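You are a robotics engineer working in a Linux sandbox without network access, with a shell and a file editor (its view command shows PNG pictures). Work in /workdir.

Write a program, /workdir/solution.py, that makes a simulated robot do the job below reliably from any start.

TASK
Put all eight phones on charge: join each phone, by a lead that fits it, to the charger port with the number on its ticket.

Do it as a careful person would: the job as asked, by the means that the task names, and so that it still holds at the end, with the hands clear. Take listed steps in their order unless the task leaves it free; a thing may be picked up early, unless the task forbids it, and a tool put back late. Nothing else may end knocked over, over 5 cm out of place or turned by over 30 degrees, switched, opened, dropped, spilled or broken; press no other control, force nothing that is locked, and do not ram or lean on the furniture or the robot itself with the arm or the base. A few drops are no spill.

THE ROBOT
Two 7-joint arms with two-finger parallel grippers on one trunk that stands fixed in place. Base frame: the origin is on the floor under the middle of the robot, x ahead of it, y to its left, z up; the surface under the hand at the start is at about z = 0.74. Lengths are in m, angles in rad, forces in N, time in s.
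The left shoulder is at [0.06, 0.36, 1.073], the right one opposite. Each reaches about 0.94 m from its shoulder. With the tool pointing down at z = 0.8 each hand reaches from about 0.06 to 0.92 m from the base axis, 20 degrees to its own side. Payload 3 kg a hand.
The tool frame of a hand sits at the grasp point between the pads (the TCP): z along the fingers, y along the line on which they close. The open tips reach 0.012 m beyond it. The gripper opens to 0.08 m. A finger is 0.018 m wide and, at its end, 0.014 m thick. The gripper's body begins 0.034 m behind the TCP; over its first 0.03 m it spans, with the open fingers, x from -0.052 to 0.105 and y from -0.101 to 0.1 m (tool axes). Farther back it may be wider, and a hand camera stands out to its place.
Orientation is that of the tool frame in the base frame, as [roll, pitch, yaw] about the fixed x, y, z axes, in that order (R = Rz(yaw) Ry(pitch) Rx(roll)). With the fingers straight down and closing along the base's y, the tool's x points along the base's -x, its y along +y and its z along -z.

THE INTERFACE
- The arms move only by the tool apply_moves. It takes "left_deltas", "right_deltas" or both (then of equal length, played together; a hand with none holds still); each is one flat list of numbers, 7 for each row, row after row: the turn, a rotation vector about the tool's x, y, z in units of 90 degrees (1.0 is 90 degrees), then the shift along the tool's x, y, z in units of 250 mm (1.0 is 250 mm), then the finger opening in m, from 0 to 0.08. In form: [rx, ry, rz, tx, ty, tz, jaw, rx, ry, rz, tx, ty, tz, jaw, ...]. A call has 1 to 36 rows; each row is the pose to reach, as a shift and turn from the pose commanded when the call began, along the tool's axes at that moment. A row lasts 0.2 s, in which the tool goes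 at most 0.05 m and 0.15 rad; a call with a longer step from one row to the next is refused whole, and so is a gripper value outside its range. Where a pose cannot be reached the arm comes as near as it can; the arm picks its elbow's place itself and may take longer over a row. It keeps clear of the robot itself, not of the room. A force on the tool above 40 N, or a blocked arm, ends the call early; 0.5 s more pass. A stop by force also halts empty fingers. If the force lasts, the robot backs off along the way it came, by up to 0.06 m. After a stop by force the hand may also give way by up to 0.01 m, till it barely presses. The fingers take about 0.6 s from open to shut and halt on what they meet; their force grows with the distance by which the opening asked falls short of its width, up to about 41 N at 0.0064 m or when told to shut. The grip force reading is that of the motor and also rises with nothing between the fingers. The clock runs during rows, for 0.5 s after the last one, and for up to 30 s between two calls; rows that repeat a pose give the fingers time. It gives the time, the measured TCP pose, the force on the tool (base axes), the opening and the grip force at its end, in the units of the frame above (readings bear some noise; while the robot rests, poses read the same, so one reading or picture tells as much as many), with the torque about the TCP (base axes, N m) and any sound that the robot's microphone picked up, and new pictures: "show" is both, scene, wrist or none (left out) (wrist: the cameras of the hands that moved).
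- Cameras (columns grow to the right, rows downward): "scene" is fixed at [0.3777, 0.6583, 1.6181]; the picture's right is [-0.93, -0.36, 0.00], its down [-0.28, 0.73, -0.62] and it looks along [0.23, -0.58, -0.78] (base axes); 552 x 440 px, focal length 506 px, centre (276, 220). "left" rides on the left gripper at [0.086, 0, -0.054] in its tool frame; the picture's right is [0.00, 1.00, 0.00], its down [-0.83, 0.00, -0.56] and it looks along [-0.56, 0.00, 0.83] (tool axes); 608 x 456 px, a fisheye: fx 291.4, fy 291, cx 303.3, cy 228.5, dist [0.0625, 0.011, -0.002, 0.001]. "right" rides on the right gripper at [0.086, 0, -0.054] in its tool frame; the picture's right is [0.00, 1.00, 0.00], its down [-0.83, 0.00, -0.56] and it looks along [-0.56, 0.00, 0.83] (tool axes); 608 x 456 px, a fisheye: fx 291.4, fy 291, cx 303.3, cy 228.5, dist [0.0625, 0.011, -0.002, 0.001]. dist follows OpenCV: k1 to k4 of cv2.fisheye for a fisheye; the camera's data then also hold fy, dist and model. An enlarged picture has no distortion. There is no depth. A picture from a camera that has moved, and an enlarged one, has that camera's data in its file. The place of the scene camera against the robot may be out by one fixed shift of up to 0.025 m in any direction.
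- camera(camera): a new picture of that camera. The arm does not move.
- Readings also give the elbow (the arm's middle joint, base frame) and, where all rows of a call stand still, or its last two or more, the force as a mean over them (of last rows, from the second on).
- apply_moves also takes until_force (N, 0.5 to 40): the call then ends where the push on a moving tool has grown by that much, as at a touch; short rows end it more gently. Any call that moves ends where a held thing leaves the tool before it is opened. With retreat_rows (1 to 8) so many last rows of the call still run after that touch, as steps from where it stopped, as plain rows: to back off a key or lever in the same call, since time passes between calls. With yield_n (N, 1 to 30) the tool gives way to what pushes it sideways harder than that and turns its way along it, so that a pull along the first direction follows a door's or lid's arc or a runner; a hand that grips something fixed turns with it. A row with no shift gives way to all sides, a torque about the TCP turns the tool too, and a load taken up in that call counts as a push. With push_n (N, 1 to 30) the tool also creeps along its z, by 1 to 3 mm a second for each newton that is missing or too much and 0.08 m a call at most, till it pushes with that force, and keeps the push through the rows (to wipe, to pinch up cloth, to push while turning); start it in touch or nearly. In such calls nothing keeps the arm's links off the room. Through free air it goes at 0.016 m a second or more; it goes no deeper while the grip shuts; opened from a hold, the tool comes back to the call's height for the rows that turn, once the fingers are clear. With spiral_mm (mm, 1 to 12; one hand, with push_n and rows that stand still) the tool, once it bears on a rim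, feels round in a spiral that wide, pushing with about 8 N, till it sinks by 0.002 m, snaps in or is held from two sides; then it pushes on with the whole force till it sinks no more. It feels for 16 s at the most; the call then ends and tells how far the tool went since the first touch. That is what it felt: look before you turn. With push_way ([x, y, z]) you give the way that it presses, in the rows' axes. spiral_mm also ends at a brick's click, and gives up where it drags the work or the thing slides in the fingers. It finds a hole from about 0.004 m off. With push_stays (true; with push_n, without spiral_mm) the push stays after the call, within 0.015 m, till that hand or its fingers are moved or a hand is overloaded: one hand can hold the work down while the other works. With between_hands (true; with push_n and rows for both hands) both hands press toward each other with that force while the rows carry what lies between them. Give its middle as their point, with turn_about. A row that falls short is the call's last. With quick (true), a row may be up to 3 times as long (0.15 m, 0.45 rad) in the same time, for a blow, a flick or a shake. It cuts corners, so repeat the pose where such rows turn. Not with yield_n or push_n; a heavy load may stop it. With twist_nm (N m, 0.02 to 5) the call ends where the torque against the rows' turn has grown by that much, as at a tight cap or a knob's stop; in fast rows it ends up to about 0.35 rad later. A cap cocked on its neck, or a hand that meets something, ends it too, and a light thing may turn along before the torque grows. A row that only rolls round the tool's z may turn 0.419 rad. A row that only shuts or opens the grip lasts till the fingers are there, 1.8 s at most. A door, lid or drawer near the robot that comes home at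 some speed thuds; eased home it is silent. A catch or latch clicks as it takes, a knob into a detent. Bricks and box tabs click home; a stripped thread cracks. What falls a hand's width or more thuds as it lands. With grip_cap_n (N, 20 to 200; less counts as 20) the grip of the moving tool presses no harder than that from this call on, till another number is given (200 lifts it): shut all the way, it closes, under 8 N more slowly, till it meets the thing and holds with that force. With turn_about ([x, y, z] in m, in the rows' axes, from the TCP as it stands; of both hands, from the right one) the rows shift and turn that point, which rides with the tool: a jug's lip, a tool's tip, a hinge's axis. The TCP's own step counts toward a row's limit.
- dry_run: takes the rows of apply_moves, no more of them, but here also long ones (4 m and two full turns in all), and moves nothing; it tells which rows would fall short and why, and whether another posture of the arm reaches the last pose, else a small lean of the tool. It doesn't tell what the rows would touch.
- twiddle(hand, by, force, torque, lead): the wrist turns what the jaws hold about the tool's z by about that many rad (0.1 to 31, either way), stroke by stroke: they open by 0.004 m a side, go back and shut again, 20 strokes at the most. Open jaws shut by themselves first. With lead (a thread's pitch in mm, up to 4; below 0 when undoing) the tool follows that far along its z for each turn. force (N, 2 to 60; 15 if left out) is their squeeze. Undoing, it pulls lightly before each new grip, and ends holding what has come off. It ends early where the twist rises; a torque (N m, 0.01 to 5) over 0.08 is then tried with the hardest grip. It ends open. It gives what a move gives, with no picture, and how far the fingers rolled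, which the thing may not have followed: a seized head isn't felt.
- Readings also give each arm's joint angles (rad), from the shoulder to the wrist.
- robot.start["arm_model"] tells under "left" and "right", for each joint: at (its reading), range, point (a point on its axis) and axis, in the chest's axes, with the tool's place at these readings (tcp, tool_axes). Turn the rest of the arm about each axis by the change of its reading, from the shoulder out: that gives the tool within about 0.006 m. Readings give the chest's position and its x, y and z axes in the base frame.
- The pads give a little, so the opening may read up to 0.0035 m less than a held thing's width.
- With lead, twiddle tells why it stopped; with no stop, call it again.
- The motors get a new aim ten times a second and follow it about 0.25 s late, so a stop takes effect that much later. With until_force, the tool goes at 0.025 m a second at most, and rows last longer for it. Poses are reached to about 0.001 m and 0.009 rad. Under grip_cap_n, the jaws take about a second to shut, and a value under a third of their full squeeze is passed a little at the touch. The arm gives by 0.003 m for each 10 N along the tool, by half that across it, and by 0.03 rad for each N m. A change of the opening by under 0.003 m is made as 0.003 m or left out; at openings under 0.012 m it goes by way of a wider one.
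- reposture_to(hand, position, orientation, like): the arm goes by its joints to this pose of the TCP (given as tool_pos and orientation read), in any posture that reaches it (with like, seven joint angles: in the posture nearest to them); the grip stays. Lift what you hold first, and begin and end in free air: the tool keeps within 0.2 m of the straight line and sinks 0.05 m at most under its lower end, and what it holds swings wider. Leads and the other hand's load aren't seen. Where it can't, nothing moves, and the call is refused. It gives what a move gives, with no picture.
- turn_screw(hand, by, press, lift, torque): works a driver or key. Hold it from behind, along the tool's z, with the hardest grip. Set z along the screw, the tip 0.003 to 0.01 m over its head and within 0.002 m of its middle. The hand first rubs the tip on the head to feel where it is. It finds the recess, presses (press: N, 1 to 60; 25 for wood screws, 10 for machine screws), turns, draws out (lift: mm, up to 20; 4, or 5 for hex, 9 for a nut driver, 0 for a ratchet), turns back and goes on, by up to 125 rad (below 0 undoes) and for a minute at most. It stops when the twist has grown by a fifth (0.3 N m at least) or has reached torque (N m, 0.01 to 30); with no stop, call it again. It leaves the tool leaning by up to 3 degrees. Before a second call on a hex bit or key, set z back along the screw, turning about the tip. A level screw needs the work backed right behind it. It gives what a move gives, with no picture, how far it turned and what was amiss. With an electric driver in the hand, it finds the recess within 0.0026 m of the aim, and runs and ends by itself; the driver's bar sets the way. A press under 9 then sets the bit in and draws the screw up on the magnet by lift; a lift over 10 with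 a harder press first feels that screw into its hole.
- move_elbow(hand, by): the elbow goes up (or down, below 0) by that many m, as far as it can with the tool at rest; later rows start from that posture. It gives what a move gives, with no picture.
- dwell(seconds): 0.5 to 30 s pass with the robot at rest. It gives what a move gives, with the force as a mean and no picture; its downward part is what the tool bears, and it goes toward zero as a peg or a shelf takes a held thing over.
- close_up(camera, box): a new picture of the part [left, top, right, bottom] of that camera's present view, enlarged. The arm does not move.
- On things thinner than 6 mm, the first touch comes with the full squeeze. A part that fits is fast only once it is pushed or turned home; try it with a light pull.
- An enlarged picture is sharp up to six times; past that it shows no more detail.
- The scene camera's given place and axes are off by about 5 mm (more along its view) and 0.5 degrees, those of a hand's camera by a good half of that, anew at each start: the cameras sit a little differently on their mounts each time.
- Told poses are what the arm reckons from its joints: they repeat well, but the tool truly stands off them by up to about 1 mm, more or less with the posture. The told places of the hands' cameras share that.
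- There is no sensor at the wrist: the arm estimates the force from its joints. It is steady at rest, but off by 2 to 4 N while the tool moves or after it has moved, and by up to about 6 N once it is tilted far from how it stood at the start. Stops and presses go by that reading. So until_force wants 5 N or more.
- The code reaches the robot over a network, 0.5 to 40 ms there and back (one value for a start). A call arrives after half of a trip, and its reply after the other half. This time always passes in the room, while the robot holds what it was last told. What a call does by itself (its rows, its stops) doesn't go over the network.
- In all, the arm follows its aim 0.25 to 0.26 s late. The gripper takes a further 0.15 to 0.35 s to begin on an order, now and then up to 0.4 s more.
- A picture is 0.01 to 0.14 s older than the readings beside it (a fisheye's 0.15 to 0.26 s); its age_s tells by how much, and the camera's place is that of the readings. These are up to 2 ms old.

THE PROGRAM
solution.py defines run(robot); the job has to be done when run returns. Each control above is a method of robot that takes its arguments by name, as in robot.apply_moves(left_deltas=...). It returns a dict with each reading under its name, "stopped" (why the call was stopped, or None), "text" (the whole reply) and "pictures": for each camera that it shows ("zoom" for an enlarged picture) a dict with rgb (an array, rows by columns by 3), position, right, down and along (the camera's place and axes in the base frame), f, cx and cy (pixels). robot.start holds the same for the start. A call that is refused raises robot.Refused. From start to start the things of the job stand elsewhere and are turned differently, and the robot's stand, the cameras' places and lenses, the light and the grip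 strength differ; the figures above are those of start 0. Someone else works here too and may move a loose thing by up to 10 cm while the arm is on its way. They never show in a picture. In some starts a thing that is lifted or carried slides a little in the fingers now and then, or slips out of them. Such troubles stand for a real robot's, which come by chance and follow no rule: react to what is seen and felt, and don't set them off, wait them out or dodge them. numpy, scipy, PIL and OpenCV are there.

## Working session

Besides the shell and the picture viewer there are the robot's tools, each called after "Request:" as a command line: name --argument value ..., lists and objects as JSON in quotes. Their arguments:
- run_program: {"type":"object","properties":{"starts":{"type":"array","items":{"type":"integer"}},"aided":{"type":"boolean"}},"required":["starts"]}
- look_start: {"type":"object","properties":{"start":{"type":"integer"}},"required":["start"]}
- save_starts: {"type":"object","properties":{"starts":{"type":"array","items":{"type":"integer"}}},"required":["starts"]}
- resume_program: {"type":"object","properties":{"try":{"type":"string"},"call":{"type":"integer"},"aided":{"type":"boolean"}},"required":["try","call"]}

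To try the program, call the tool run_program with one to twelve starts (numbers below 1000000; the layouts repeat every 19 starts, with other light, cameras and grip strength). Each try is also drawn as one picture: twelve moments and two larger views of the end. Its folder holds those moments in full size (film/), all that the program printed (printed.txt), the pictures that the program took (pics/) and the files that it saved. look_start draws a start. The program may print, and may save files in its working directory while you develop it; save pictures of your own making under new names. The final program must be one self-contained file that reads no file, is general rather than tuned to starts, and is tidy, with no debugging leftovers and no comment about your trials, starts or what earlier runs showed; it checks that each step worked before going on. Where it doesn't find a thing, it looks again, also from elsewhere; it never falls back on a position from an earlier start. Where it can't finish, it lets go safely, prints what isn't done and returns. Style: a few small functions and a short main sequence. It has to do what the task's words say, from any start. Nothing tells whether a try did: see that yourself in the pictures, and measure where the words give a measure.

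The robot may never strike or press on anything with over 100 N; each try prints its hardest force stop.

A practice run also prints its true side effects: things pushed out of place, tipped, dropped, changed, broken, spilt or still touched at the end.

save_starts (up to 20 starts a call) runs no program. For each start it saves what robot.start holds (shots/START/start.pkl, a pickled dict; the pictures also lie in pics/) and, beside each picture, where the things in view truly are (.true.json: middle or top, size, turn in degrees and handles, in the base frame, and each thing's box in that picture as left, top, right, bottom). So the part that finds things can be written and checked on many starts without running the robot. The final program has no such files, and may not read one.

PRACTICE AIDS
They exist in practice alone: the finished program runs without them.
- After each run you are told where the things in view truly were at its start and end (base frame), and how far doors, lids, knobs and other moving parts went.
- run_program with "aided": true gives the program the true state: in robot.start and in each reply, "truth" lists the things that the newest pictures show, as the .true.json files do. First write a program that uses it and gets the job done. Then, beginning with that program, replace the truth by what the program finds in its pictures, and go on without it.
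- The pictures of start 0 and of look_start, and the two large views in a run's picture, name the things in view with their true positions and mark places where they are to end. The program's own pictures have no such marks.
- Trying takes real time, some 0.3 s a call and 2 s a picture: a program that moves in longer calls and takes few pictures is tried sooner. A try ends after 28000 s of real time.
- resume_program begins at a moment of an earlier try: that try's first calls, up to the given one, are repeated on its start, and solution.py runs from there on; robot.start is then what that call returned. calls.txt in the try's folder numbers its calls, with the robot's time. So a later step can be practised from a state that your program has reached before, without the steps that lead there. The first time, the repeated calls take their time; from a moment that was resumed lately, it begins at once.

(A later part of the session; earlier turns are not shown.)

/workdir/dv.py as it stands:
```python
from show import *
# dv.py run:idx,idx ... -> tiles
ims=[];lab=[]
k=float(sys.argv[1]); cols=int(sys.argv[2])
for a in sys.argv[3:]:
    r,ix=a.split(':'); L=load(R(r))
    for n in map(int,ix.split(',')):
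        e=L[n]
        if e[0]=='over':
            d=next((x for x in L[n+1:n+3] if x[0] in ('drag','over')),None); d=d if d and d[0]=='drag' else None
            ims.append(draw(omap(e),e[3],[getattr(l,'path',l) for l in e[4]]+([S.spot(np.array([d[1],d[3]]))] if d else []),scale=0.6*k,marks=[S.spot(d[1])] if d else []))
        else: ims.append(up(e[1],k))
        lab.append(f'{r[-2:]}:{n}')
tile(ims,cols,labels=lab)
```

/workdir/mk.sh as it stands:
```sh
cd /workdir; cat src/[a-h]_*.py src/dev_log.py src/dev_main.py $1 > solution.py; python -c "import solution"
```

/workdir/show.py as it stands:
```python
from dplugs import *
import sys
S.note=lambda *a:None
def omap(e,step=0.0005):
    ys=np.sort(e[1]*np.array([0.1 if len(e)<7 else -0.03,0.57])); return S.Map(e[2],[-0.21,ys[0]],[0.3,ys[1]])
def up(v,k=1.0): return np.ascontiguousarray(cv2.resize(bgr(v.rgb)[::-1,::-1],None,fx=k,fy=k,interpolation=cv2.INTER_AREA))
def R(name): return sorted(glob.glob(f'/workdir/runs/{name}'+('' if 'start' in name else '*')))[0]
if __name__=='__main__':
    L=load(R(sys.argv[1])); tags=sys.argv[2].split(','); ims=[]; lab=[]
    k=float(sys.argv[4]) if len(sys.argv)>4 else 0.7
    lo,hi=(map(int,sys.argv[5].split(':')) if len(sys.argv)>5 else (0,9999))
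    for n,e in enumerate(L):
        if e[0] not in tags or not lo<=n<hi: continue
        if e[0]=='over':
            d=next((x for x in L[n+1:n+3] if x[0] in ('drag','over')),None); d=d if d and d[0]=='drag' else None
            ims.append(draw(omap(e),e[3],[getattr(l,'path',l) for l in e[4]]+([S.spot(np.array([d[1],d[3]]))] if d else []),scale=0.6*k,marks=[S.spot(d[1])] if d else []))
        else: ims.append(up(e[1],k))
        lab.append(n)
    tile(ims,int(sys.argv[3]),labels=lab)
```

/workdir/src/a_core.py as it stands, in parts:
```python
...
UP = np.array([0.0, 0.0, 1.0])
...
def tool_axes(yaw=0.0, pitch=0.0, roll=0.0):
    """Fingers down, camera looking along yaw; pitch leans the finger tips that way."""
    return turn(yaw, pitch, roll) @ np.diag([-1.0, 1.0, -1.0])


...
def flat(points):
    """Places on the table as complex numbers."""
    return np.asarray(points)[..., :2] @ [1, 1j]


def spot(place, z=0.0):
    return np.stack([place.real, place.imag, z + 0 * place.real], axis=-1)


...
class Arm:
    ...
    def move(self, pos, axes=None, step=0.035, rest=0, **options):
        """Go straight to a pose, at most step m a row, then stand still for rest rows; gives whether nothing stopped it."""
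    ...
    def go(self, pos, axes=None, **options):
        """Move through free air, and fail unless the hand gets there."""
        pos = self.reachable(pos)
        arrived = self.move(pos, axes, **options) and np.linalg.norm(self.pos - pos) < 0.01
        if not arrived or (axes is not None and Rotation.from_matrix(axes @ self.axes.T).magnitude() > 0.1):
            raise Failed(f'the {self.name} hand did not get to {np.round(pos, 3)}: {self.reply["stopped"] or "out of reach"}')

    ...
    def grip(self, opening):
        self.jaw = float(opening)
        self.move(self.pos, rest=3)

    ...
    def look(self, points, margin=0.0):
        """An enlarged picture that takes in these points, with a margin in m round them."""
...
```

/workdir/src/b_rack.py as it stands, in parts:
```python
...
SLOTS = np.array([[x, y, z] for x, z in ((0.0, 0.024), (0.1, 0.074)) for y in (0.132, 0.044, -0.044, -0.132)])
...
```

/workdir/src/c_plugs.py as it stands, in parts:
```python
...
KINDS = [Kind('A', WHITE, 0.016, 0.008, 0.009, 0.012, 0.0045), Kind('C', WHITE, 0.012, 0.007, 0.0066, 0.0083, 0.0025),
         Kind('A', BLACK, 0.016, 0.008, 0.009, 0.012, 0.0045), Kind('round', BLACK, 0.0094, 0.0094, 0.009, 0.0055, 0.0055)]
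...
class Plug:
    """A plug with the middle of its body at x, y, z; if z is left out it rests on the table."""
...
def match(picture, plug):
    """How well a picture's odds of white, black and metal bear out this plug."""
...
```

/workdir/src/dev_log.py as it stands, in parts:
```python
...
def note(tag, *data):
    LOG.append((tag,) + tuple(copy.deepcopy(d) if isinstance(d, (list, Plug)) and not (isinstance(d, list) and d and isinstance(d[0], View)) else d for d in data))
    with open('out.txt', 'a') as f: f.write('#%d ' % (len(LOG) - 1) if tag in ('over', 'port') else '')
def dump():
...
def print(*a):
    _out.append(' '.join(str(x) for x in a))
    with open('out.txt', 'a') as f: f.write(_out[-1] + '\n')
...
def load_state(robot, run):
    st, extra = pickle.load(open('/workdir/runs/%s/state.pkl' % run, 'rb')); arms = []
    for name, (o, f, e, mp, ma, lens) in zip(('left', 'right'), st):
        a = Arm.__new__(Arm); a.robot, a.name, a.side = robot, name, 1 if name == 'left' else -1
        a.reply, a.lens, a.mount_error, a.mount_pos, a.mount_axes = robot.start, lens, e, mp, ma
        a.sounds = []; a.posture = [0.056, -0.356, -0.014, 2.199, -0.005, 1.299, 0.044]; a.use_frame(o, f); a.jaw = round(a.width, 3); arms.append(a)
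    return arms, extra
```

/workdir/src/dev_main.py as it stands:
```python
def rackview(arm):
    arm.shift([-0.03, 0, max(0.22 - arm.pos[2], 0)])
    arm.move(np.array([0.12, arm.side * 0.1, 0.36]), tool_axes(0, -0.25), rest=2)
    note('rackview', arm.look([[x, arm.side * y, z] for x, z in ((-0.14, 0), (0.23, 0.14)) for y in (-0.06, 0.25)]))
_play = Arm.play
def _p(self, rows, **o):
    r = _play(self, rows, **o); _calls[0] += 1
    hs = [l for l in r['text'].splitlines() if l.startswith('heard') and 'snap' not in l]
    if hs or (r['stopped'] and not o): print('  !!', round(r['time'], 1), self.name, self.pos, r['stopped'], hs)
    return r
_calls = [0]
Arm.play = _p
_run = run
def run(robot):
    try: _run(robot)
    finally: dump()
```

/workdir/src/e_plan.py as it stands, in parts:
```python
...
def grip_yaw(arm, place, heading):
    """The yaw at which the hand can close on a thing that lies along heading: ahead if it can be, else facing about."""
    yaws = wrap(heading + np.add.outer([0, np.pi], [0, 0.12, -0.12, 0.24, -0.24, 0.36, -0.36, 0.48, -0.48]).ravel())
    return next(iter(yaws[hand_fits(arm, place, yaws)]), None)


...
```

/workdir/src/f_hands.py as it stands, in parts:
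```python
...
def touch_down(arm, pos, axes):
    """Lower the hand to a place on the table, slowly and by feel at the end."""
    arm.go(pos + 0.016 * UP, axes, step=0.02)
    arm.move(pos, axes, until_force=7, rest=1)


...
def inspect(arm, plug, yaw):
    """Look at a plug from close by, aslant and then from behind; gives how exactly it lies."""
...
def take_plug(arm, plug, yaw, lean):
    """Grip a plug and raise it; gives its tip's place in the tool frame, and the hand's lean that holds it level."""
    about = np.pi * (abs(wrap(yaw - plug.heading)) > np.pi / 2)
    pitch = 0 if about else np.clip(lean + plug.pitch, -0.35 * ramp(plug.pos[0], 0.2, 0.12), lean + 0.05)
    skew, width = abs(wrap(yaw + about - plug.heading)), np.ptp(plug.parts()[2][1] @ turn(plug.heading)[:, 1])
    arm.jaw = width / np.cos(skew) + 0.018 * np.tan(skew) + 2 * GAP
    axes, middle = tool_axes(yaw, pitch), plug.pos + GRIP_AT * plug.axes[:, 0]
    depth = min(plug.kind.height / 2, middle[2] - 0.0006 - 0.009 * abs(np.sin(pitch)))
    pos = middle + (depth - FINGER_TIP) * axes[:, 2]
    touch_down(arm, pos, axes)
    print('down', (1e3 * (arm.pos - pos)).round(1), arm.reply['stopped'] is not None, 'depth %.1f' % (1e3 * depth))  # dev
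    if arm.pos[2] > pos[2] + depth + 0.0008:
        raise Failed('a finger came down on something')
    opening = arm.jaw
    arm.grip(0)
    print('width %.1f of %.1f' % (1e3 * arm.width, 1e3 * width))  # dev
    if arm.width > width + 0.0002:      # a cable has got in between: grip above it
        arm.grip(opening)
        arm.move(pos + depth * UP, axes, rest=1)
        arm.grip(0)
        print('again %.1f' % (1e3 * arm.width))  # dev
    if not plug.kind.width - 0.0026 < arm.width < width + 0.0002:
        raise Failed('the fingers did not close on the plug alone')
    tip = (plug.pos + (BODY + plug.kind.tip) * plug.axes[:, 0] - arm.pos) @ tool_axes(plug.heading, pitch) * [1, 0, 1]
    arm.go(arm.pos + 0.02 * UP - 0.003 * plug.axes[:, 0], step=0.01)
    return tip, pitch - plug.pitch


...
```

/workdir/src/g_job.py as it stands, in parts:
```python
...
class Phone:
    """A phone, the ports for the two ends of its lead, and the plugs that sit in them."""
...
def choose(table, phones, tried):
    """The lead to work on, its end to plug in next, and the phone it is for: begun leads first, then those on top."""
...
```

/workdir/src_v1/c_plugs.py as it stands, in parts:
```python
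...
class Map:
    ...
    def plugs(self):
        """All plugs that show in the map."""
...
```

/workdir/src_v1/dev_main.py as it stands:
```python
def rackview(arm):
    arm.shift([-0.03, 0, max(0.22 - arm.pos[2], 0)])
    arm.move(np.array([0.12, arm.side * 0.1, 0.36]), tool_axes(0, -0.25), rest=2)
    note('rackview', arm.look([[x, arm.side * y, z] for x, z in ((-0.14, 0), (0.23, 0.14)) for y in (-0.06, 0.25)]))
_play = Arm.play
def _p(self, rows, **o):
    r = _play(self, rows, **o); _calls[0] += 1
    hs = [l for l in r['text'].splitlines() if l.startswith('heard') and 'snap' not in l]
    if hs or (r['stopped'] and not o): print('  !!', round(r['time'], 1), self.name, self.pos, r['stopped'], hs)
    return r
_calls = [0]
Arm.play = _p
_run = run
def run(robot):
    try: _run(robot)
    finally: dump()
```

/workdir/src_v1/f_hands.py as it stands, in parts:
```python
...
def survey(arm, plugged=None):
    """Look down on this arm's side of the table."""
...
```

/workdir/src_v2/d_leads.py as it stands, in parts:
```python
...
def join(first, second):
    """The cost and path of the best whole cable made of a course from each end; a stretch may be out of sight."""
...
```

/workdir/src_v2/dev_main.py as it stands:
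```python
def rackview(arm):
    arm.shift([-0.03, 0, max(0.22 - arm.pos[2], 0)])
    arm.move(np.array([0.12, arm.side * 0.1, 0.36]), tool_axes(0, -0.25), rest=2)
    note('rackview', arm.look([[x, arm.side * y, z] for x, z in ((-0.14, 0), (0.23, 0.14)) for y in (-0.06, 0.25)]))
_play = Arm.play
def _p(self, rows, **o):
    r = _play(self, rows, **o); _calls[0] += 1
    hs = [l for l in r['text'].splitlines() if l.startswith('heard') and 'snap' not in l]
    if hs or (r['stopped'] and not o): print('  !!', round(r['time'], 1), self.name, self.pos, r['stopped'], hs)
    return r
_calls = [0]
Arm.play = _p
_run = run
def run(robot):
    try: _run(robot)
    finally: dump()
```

```bash
cd /workdir && sed -i 's/    arm.shift(\[-0.03, 0, max(0.22 - arm.pos\[2\], 0)\])/    arm.rise(0.22)/' src/dev_main.py && cat > lg.py <<'E'
import sys,re,glob
# compact log: one line per step
for r in sys.argv[1:]:
  for d in sorted(glob.glob(f'/workdir/runs/{r}'+('' if 'start' in r else '_*'))):
    print('#####',d.split('/')[-1]); line=''
    for l in open(d+'/out.txt'):
        l=l.strip(); m=re.match(r'(#\d+) leads (\d+) (\[.*\]) (\d+)',l)
        if m:
            print(line); line=f"{m[1]} t{m[2]} "+','.join(re.findall(r"'([^']*)'",m[3]))
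        elif l.startswith(('phone','choices','down','check')): 
            if l.startswith('down') and 'True' in l: line+=' dn'+re.findall(r'-?[\d.]+',l)[2]
            if l.startswith('check'): line+=' ck'+l.split()[3]
        elif l.startswith('way'):
            m=re.search(r'\] \d+ \[ ?(\S+) +(\S+) .*\] (\S+)',l); line+=' '+l.split()[1].upper()+(f'({float(m[1]):.2f},{float(m[2]):.2f},{m[3]})' if m else '')
        elif l.startswith('close'):
            m=re.search(r'hd (\S+) yaw (\S+) roll (\S+) pitch (\S+) low (\S+) score (\S+)',l); sk=float(m[2])-float(m[1])
            line+=f' {l.split()[1][0]}'+(f' sk{sk:.1f}' if abs(sk)>.06 else '')+(f' r{m[3]}' if abs(float(m[3]))>.06 else '')+(f' p{m[4]}' if abs(float(m[4]))>.06 else '')+(f' low{m[5]}' if abs(float(m[5]))>1.3 else '')+(f' s{m[6]}' if float(m[6])<.6 else '')
        elif l.startswith('width'): line+=' w'+l.split()[1]
        elif ' port ' in l and l.startswith('#'): line+=' '+l.split()[0]
        elif l.startswith('push'):
            if 'snap' not in l: line+=' NOSNAP'+re.findall(r'\[([^\]]*)\]',l)[0].split()[0]
        elif l.startswith('drag'):
            v=[complex(a.replace(' ','')) for a in re.findall(r'-?[\d.]+ *[+-][\d.]+ *j',l)]; line+=f' c{v[0].real:.0f} {v[1].real:.2f},{v[1].imag:.2f}>{v[3].real:.2f},{v[3].imag:.2f}'
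        elif l.startswith('cable'): line+=' cw'+str(round(float(l.split()[2])*1e3,1))
        elif l.startswith('== in'): line+=' IN'+''.join(l.split()[2:4])
        elif l.startswith('put'): line+=' put'
        else: line+=' | '+l.replace('; looking again','').replace('the fingers did not close on','no grip on')[:110]
    print(line)
E
python lg.py 020_start1 020_start3 020_start5; ls -la --time-style=full-iso runs/020_start0/out.txt runs/020_start5/film.png
```

```text
##### 020_start1

#4 t59 AC,AC,AC,Ar GRIP(0.07,0.45,0.16) A s0.58 dn-0.1 w15.1 #6 IN20
#8 t96 AC,AC,AC,A*r GRIP(0.05,0.38,1.68) r r1.55 s0.38 w8.6 #10 IN21
#12 t135 AC,AC,AC GRIP(0.22,0.39,-0.1) A w15.1 #14 IN40
#16 t171 AC,AC,A*C PULL(0.16,0.33,1.25) c8 0.14,0.29>0.04,0.32 cw1.8
#18 t194 AC,AC,A*C GRIP(0.05,0.33,1.01) C low2.2 w10.8 #20 IN41
#22 t228 AC,AC GRIP(0.18,0.31,-0.1) A w15.1 #24 IN30
#26 t261 AC,A*C GRIP(0.12,0.28,1.24) C r-0.29 p-0.36 w12.1 put
#28 t288 AC,A*C GRIP(0.07,0.33,1.57) C r-0.49 p-0.09 w12.3 put
#30 t316 AC,A*C GRIP(0.07,0.35,1.67) C r-0.54 w12.3 put
#32 t344 AC,A*C PULL(0.06,0.35,1.73) c1 0.06,0.30>0.08,0.28 cw1.7
#34 t367 AC,A*C PULL(0.07,0.33,1.84) c1 0.08,0.29>0.04,0.26 cw1.7
#36 t394 AC,A*C GRIP(0.06,0.32,1.37) C r-0.13 w11.3 #38 IN31
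#40 t430 AC PULL(0.19,0.22,0.4) c6 -0.06,0.15>-0.10,0.44 cw0.0 | no grip on the cable alone
#42 t449 AC PULL(0.18,0.22,0.39) c7 -0.06,0.15>-0.10,0.44 cw1.6
#44 t480 AC GRIP(0.01,0.20,-0.73) A sk-0.1 | !! 490.0 left [0.0048 0.2045 0.0344] stopped in row 2 (left hand): the force on the tool passed its limit at 6 | the left hand did not get to [0.005 0.205 0.029]: stopped in row 2 (left hand): the force on the tool passed i
#46 t497 AC PULL(0.01,0.20,-0.73) c1 -0.03,0.23>-0.02,0.30 cw1.8
#48 t520 AC GRIP(-0.01,0.26,-0.87) A w15.1 #50 IN10
#52 t554 A*C GRIP(0.06,0.33,1.11) C w11.1 #54 IN11 ckTrue ckTrue ckTrue ckTrue ckTrue ckTrue ckTrue ckTrue
##### 020_start3

#4 t57 AC,AC,AC,Ar GRIP(0.09,0.36,-0.22) A w15.0 #6 IN40
#8 t93 AC,AC,A*C,Ar GRIP(0.07,0.32,1.26) C p-0.09 low1.8 w11.0 #10 IN41
#12 t130 AC,AC,Ar GRIP(0.13,0.30,-0.33) A w15.0 #14 IN30
#16 t165 AC,A*C,Ar GRIP(0.10,0.26,0.69) C sk0.5 r-0.75 w12.0 put
#18 t192 AC,A*C,Ar GRIP(0.07,0.31,1.66) C r-0.11 w11.5 #20 NOSNAP3. NOSNAP2.9 | the C plug did not snap in put
#22 t237 AC,A*C!,Ar GRIP(0.05,0.33,0.91) C sk-0.1 r-1.14 | toppled
#25 t258 AC,A*C!,Ar PULL(0.05,0.33,0.86) c1 0.03,0.29>0.00,0.28 cw1.8
#27 t281 AC,A*C!,Ar GRIP(0.02,0.31,1.05) C sk-0.1 r-1.12 | toppled
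#30 t303 AC,A*C,Ar PULL(0.03,0.31,1.1) c4 0.01,0.21>-0.06,0.18 cw1.8 | !! 320.1 left [-0.0603  0.18    0.0251] stopped in row 4 (left hand): the held thing left the tool; the comman | the left hand did not get to [-0.06   0.18   0.025]: stopped in row 4 (left hand): the held thing left the too | !! 327.3 left [0.1103 0.3347 0.3905] None ['heard: thud']
#32 t331 AC,A*C,Ar GRIP(0.03,0.37,1.09) C w11.0 #34 IN31
#36 t366 AC,Ar GRIP(0.20,0.44,-0.36) | !! 371.6 left [0.2235 0.5119 0.1713] stopped in row 10 (left hand): the force on the tool passed its limit at  | the left hand did not get to [0.228 0.52  0.16 ]: stopped in row 10 (left hand): the force on the tool passed 
#37 t378 AC,Ar PULL(0.17,0.24,-0.18) c3 -0.06,0.27>-0.08,0.46 cw1.9
#39 t403 AC,Ar GRIP(0.08,0.30,-0.83) A w15.0 #41 IN10
#43 t437 A*C,Ar GRIP(-0.02,0.25,-3.13) C sk0.5 r0.56 w12.5 put
#45 t473 A*-,Ar FETCH | fetch back 0 True | !! 485.0 left [0.1876 0.1118 0.1443] None ['heard: pop'] put
#46 t509 A-,Ar FETCH | fetch back 0 False cw1.8 put
#47 t540 -C,A!r FETCH | fetch back 1 False cw1.8 put
#48 t570 -C,A!r FETCH | fetch back 1 False cw1.8 put
#49 t600 -C,A!r GRIP(0.20,0.46,-0.42) | !! 605.5 left [0.2259 0.5084 0.1838] stopped in row 10 (left hand): the force on the tool passed its limit at  | the left hand did not get to [0.237 0.531 0.16 ]: stopped in row 10 (left hand): the force on the tool passed 
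#50 t612 -C,A!r FETCH | fetch back 1 False cw1.8 put
#51 t641 -C,A!r FETCH | fetch back 1 False cw1.8 put
#52 t670 -C,A!r FETCH | fetch back 1 False cw1.8 put
##### 020_start5

#4 t60 AC,AC,AC,Ar GRIP(0.10,0.37,-0.37) A w15.2 #6 IN40
#8 t95 AC,AC,A*C,Ar GRIP(0.06,0.33,1.48) C low3.0 dn-0.2 w11.4 #10 IN41
#12 t132 AC,AC,Ar PULL(0.25,0.28,0.37) c3 0.03,0.31>-0.08,0.46 cw2.3
#14 t158 AC,AC,Ar GRIP(0.12,0.36,0.07) A w15.2 #16 IN30
#18 t193 AC,A*C,Ar GRIP(-0.01,0.28,-2.43) C dn3. w11.0 #20 IN31
#22 t231 AC,Ar GRIP(0.13,0.31,-0.12) A low-1.6 w15.2 #24 IN10
#26 t265 A*C!,Ar FETCH(0.11,0.23,0.33) | fetch back 0 True | !! 277.2 left [0.1874 0.1111 0.143 ] None ['heard: pop'] put
#27 t296 AC,Ar GRIP(0.08,0.35,-0.56) A p-0.11 w15.2 #29 IN10
#31 t329 A*C!,Ar GRIP(0.06,0.43,1.63) C r-1.56 | toppled
#34 t352 A*C!,Ar PULL(0.07,0.43,1.59) c1 0.07,0.37>0.08,0.32 cw2.3
#36 t375 A*C!,Ar GRIP(0.08,0.38,1.64) C r1.19 | toppled
#39 t398 A*C!,Ar PULL(0.07,0.37,1.66) c1 0.07,0.30>0.04,0.28 cw2.3
#41 t421 A*C!,Ar GRIP(0.07,0.34,1.65) C r1.43 | toppled
#44 t444 A*C!,Ar PULL(0.06,0.34,1.7) c1 0.06,0.29>0.04,0.26 cw2.3
#46 t468 A*C,Ar GRIP(0.05,0.32,1.57) C r0.73 w12.2 put
#48 t495 A*C,Ar GRIP(0.06,0.33,1.63) C r0.42 w12.5 put
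#50 t523 A*C,Ar PULL(0.06,0.33,1.64) c1 0.06,0.27>0.04,0.24 cw2.3
#52 t545 A*C,Ar GRIP(0.05,0.29,1.44) C r0.14 p-0.10 w11.8 #54 NOSNAP-1.3 NOSNAP-1.5 | the C plug did not snap in put
#56 t592 A*C,Ar GRIP(0.06,0.36,0.54) C r-0.60 w12.5 put
#58 t618 A*C,Ar PULL(0.06,0.34,0.39) c1 0.04,0.29>0.00,0.26 cw2.3
#60 t640 A*C,Ar GRIP(0.03,0.30,0.15) C r-0.75 w12.2 put
#62 t666 A*C,Ar PULL(0.05,0.34,0.5) c1 0.02,0.31>0.00,0.28 cw2.3
-rw-r--r-- 1 agent agent    7036 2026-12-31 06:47:16.398437188 +0000 runs/020_start0/out.txt
-rw-r--r-- 1 agent agent 1265595 1970-01-01 00:00:00.000000000 +0000 runs/020_start5/film.png
```

```bash
cd /workdir && python dv.py 0.62 5 020_start0:4,8,14,18,22,26,27,31,47,51 020_start1:22,26,28 020_start5:22,26,14,18 020_start3:12,16,22
```

```text
(no output)
```

View /workdir/view/t.png

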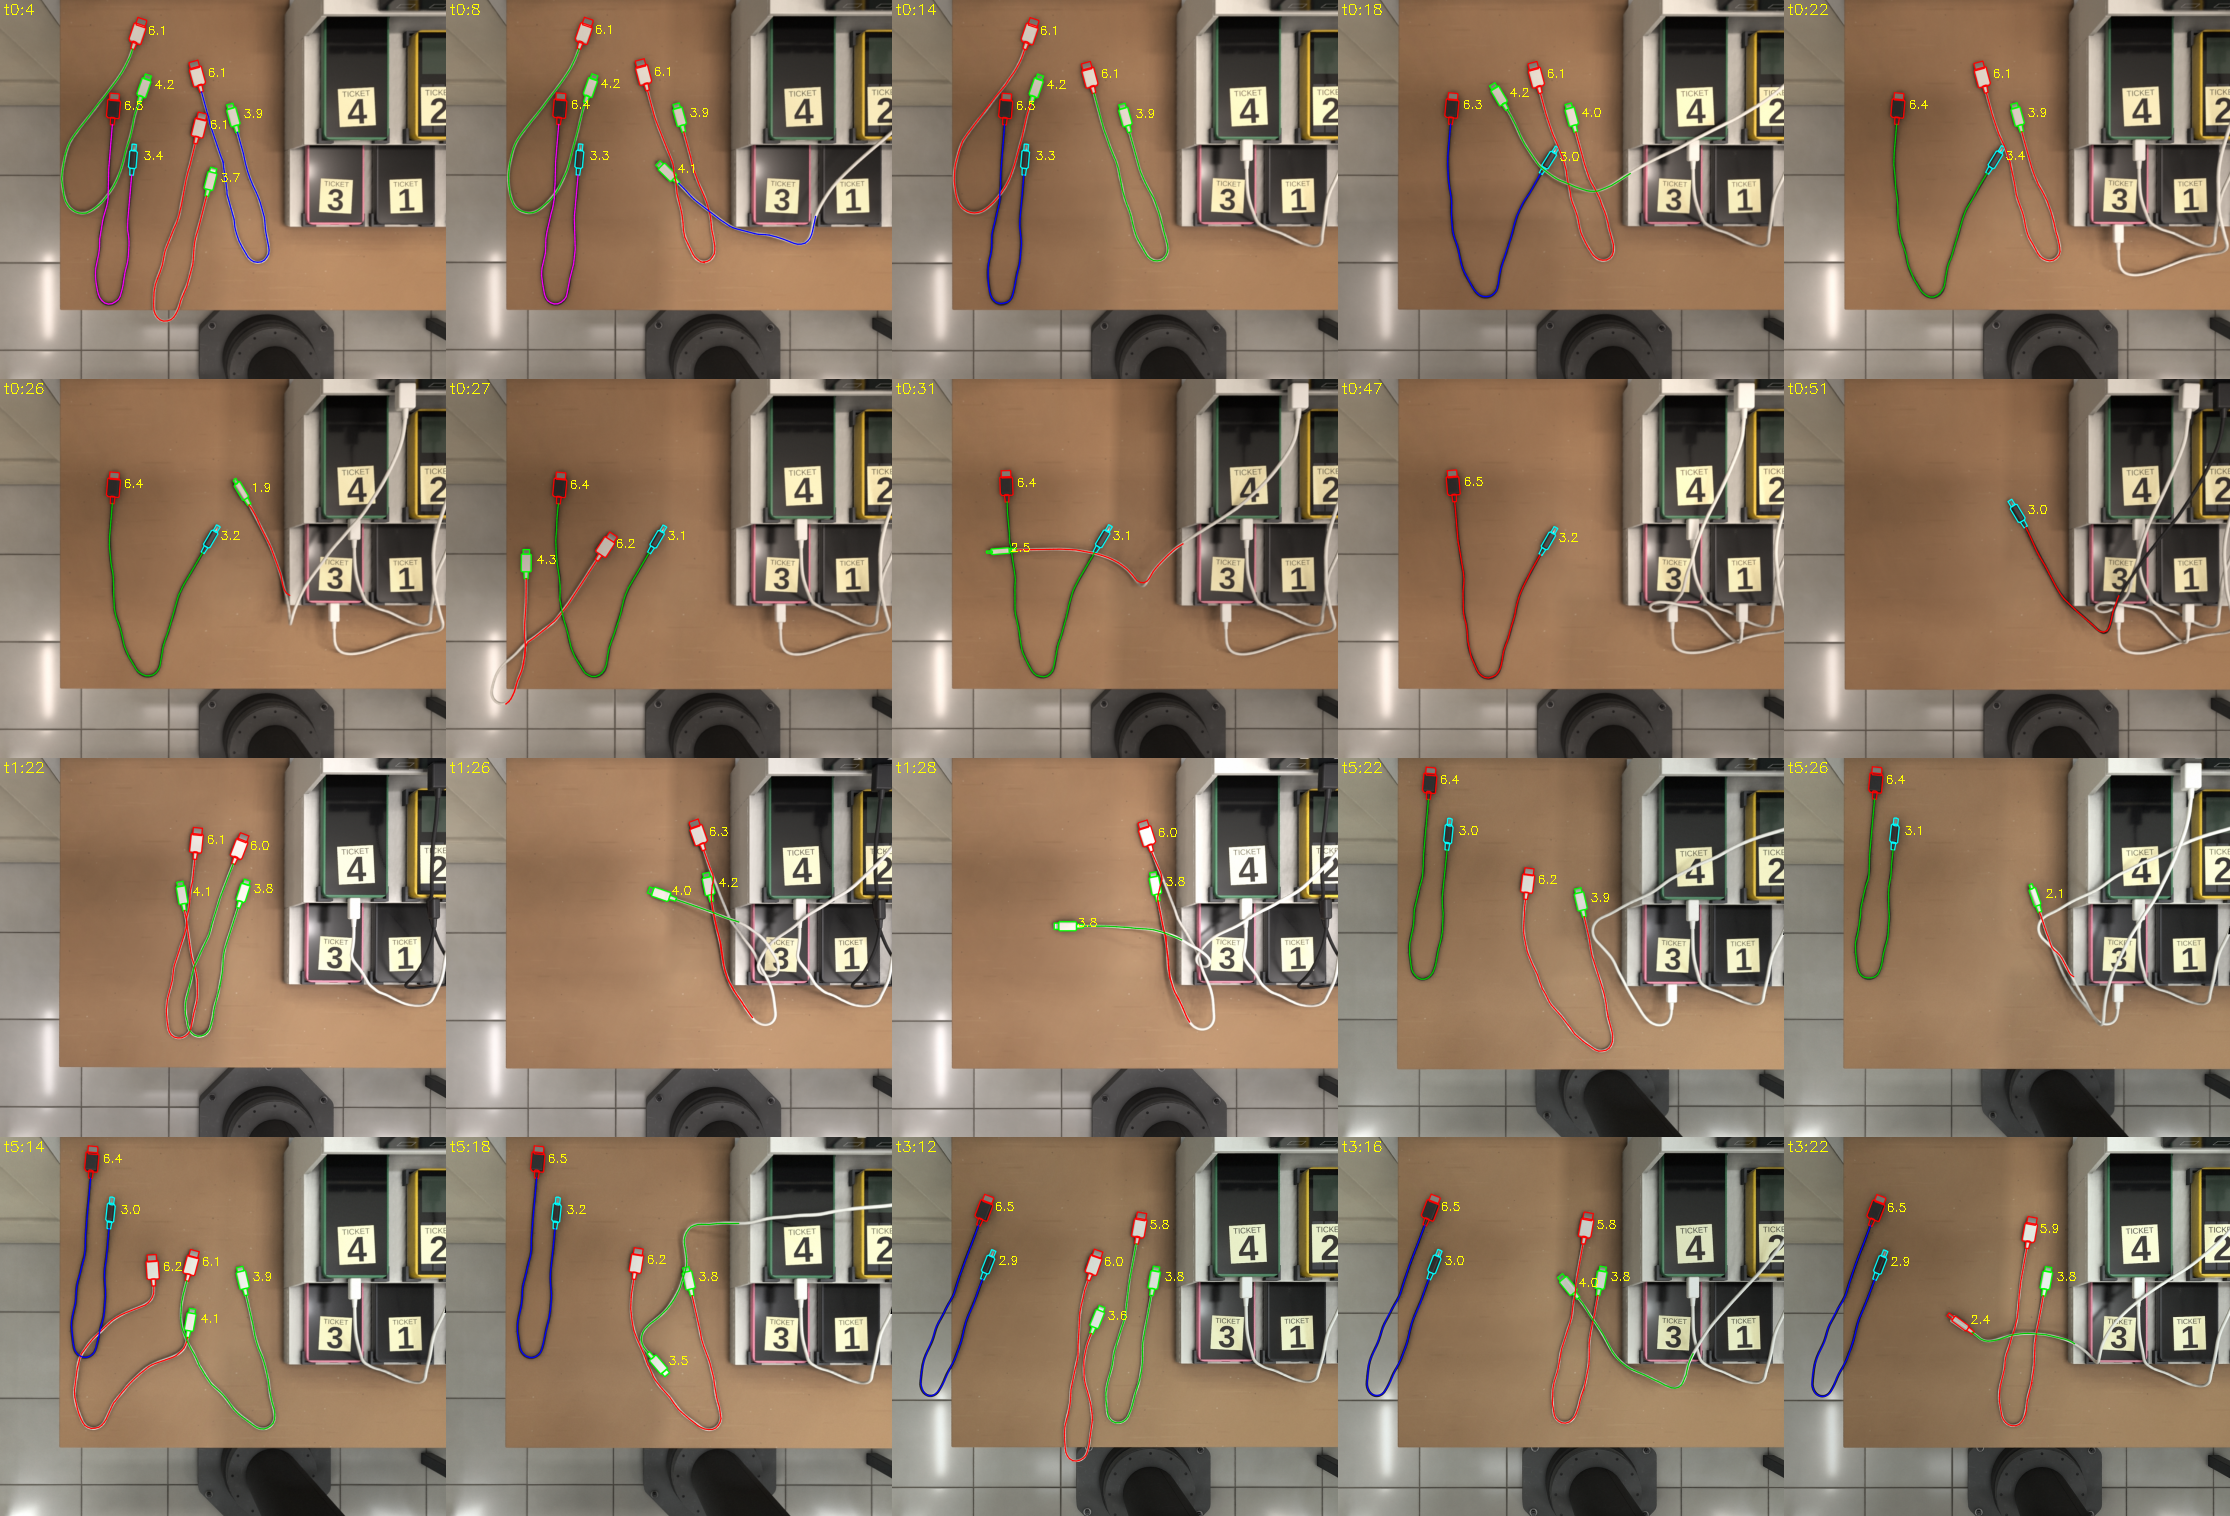

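```bash
cd /workdir && python dv.py 0.6 5 020_start0:32,33,37,38,42 020_start5:32,33,37,38,43 020_start3:23,24,28,29,21
```

```text
(no output)
```

View /workdir/view/t.png

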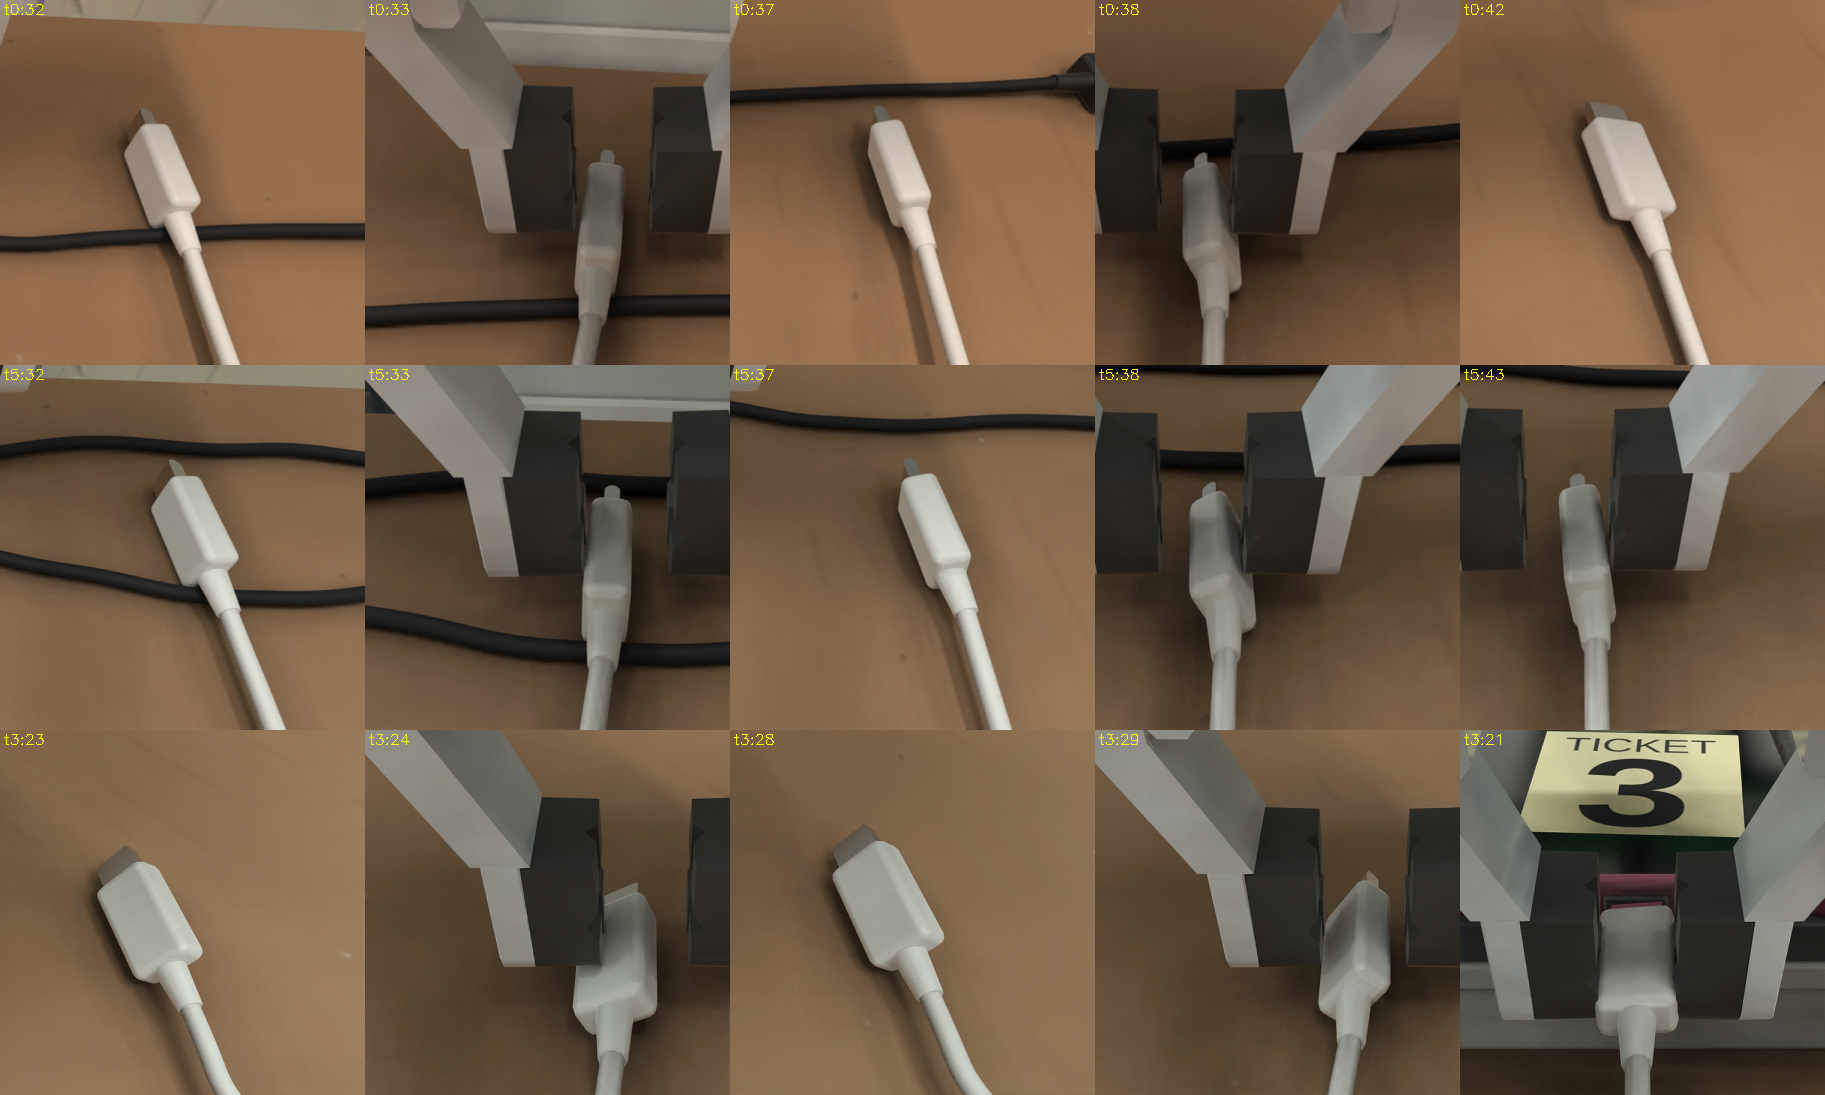

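```bash
cd /workdir
grep -n "32[0-4]\.[0-9]" runs/020_start0/calls.txt | head -12
cat > src/x_exp10.py <<'E'

def roll_hold(arm, yaw, angle, back=False):
    place = flat(arm.pos); a = abs(angle)
    z = max(0.02 + 0.02 * np.sin(a), 0.101 * np.sin(a) - 0.034 * np.cos(a) + 0.014)
    arm.go(spot(place, max(z, arm.pos[2])), step=0.02)
    arm.go(spot(place, max(z, arm.pos[2])), tool_axes(yaw, 0, angle), rest=2)
    if back:
        arm.go(spot(place, max(z, arm.pos[2])), tool_axes(yaw)); touch_down(arm, spot(place, 0.016), tool_axes(yaw))
    else: arm.go(spot(place, z), rest=2)
    arm.grip(0.025); note('drop', arm.look(spot(place, 0.01), 0.04))
    arm.move(arm.pos + 0.04 * UP); arm.go(spot(place, 0.12), tool_axes(yaw))

def setup(robot, run, side, done):
    arms, numbers = load_state(robot, run); arm = arms[side < 0]
    slots = [4, 0, 1, 5] if arm.side > 0 else [7, 3, 2, 6]
    phones = [Phone(numbers[s], 'round' if numbers[s] in (2, 6) else 'C', SLOTS[s] + UP * (0.0077 if numbers[s] in (2, 6) else 0.0053)) for s in slots]
    for ph in phones:
        for e in range(done.get(ph.number, 0)):
            p = Plug(KINDS[2 * (ph.kinds[1] == 'round') + e], 0, 0, 0); p.phone, p.port, ph.plugs[e] = ph, ph.ports[e], p
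    return arms, arm, phones

def run(robot):
    try:
        arms, arm, phones = setup(robot, '020_start0', 1, {4: 2, 3: 2, 1: 1})
        for angle in (0.9, 0.9, -0.5, -0.5, 0.3, None):
            table = survey(arm, phones, []); lead, end, phone = choose(table, phones, [])
            plug = lead.plugs[end]; yaw = grip_yaw(arm, flat(plug.pos), plug.heading)
            plug = inspect(arm, plug, yaw); yaw = grip_yaw(arm, flat(plug.pos), plug.heading)
            if angle is None: break
            take_plug(arm, plug, yaw, 0); print('TWIST', angle); roll_hold(arm, yaw, angle)
    finally: dump()
E
sed -i 's/    if not plug.kind.width - 0.0026 < arm.width < width + 0.0002:/    if not min(width, plug.kind.width) - 0.0026 < arm.width < width + 0.0002:/' src/f_hands.py; sh mk.sh src/x_exp10.py
```

```text
238:238 320.2 s apply_moves
239:239 321.3 s apply_moves
240:240 321.4 s close_up
241:241 324.3 s apply_moves
```

Request:
resume_program --try "020_start0" --call 241

```text
start 0: the program crashed; ended at 430 s after 83 calls; force stops 0; side effects: cs lead7 b is still touched; picture: runs/021_start0/film.png
truly, at the start (base frame, m): short white lead middle [0.493, 0.303, 0.742]; white usb a plug middle [0.651, 0.277, 0.744], turned -104.0 degrees; white usb c plug middle [0.578, 0.262, 0.743], turned -104.0 degrees; short white lead middle [0.606, -0.263, 0.743]; white usb a plug middle [0.757, -0.306, 0.744], turned -107.0 degrees; white usb c plug middle [0.684, -0.316, 0.743], turned -107.0 degrees; short black lead middle [0.517, 0.392, 0.742]; black usb a plug middle [0.677, 0.391, 0.744], turned -95.0 degrees; black round plug middle [0.609, 0.365, 0.745], turned -95.0 degrees; short white lead middle [0.598, -0.329, 0.742]; white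 usb a plug middle [0.75, -0.38, 0.744], turned -113.0 degrees; white usb c plug middle [0.676, -0.383, 0.743], turned -113.0 degrees; short white lead middle [0.629, 0.41, 0.743]; white usb a plug middle [0.777, 0.359, 0.744], turned -109.0 degrees; white usb c plug middle [0.704, 0.351, 0.743], turned -109.0 degrees; short black lead middle [0.481, -0.249, 0.742]
truly, at the end (base frame, m): short white lead middle [0.572, 0.024, 0.807]; white usb a plug middle [0.735, -0.009, 0.876], turned -90.0 degrees; white usb c plug middle [0.612, 0.107, 0.819], turned 90.0 degrees; short white lead middle [0.606, -0.263, 0.743]; white usb a plug middle [0.757, -0.306, 0.744], turned -107.0 degrees; white usb c plug middle [0.684, -0.316, 0.743], turned -107.0 degrees; short black lead middle [0.522, 0.346, 0.742]; black usb a plug middle [0.679, 0.39, 0.744], turned -88.0 degrees; black round plug middle [0.608, 0.261, 0.745], turned -120.0 degrees; short white lead middle [0.598, -0.329, 0.742]; white usb a plug middle [0.75, -0.38, 0.744], turned -113.0 degrees; white usb c plug middle [0.676, -0.383, 0.743], turned -113.0 degrees; short white lead middle [0.545, 0.028, 0.8]; white usb a plug middle [0.735, 0.023, 0.876], turned -90.0 degrees; white usb c plug middle [0.512, 0.108, 0.77], turned 90.0 degrees; short black lead middle [0.481, -0.249, 0.742]
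Traceback (most recent call last):
  File "solution.py", line 1246, in run
    take_plug(arm, plug, yaw, 0); print('TWIST', angle); roll_hold(arm, yaw, angle)
    ~~~~~~~~~^^^^^^^^^^^^^^^^^^^
  File "solution.py", line 905, in take_plug
    raise Failed('the fingers did not close on the plug alone')
<run_path>.Failed: the fingers did not close on the plug alone
```

```bash
cd /workdir && cat runs/021_start0/out.txt | cut -c1-200; python show.py 021_start0 drop,pair,over 5 0.55
```

```text
#0 leads 326 [('A*C!', 29), ('Ar', 9)] 3
choices [-9.0, 6.0]
close C 0 at [0.0669 0.4225 0.0061] d [-0.5  0.2  0.1] hd 1.66 yaw 1.65 roll -1.57 pitch 0.01 low 0.3 score 0.79 [0.39, 0.78, 0.79, 0.79]
down [-0.1  0.3 -0.1] False depth 3.5
width 6.1 of 7.0
TWIST 0.9
#3 leads 356 [('A*C!', 33), ('Ar', 10)] 3
choices [-9.0, 6.0]
close C 0 at [0.0551 0.403  0.0091] d [0.4 0.8 3.1] hd 1.66 yaw 1.64 roll -1.54 pitch 0.04 low 2.1 score 0.80 [0.39, 0.79, 0.8, 0.79]
down [-0.2  0.   0.1] False depth 3.5
width 6.1 of 7.3
TWIST 0.9
#6 leads 387 [('A*C!', 27), ('Ar', 7)] 3
choices [-9.0, 3.0]
close C 0 at [0.0529 0.3638 0.0063] d [-0.1 -0.1  0.3] hd 1.67 yaw 1.68 roll 1.47 pitch 0.01 low 0.3 score 0.74 [0.35, 0.74, 0.74, 0.74]
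down [ 0.6 -0.5  0.4] False depth 3.5
width 6.1 of 8.0
TWIST -0.5
#9 leads 415 [('A*C!', 28), ('Ar', 7)] 3
choices [-9.0, 3.0]
close C 0 at [0.0617 0.3589 0.0067] d [0.4 0.2 0.7] hd 1.67 yaw 1.72 roll 1.10 pitch -0.02 low 0.6 score 0.73 [0.27, 0.73, 0.3, 0.73]
down [0.2 0.7 0.1] False depth 3.5
width 6.1 of 10.7
```

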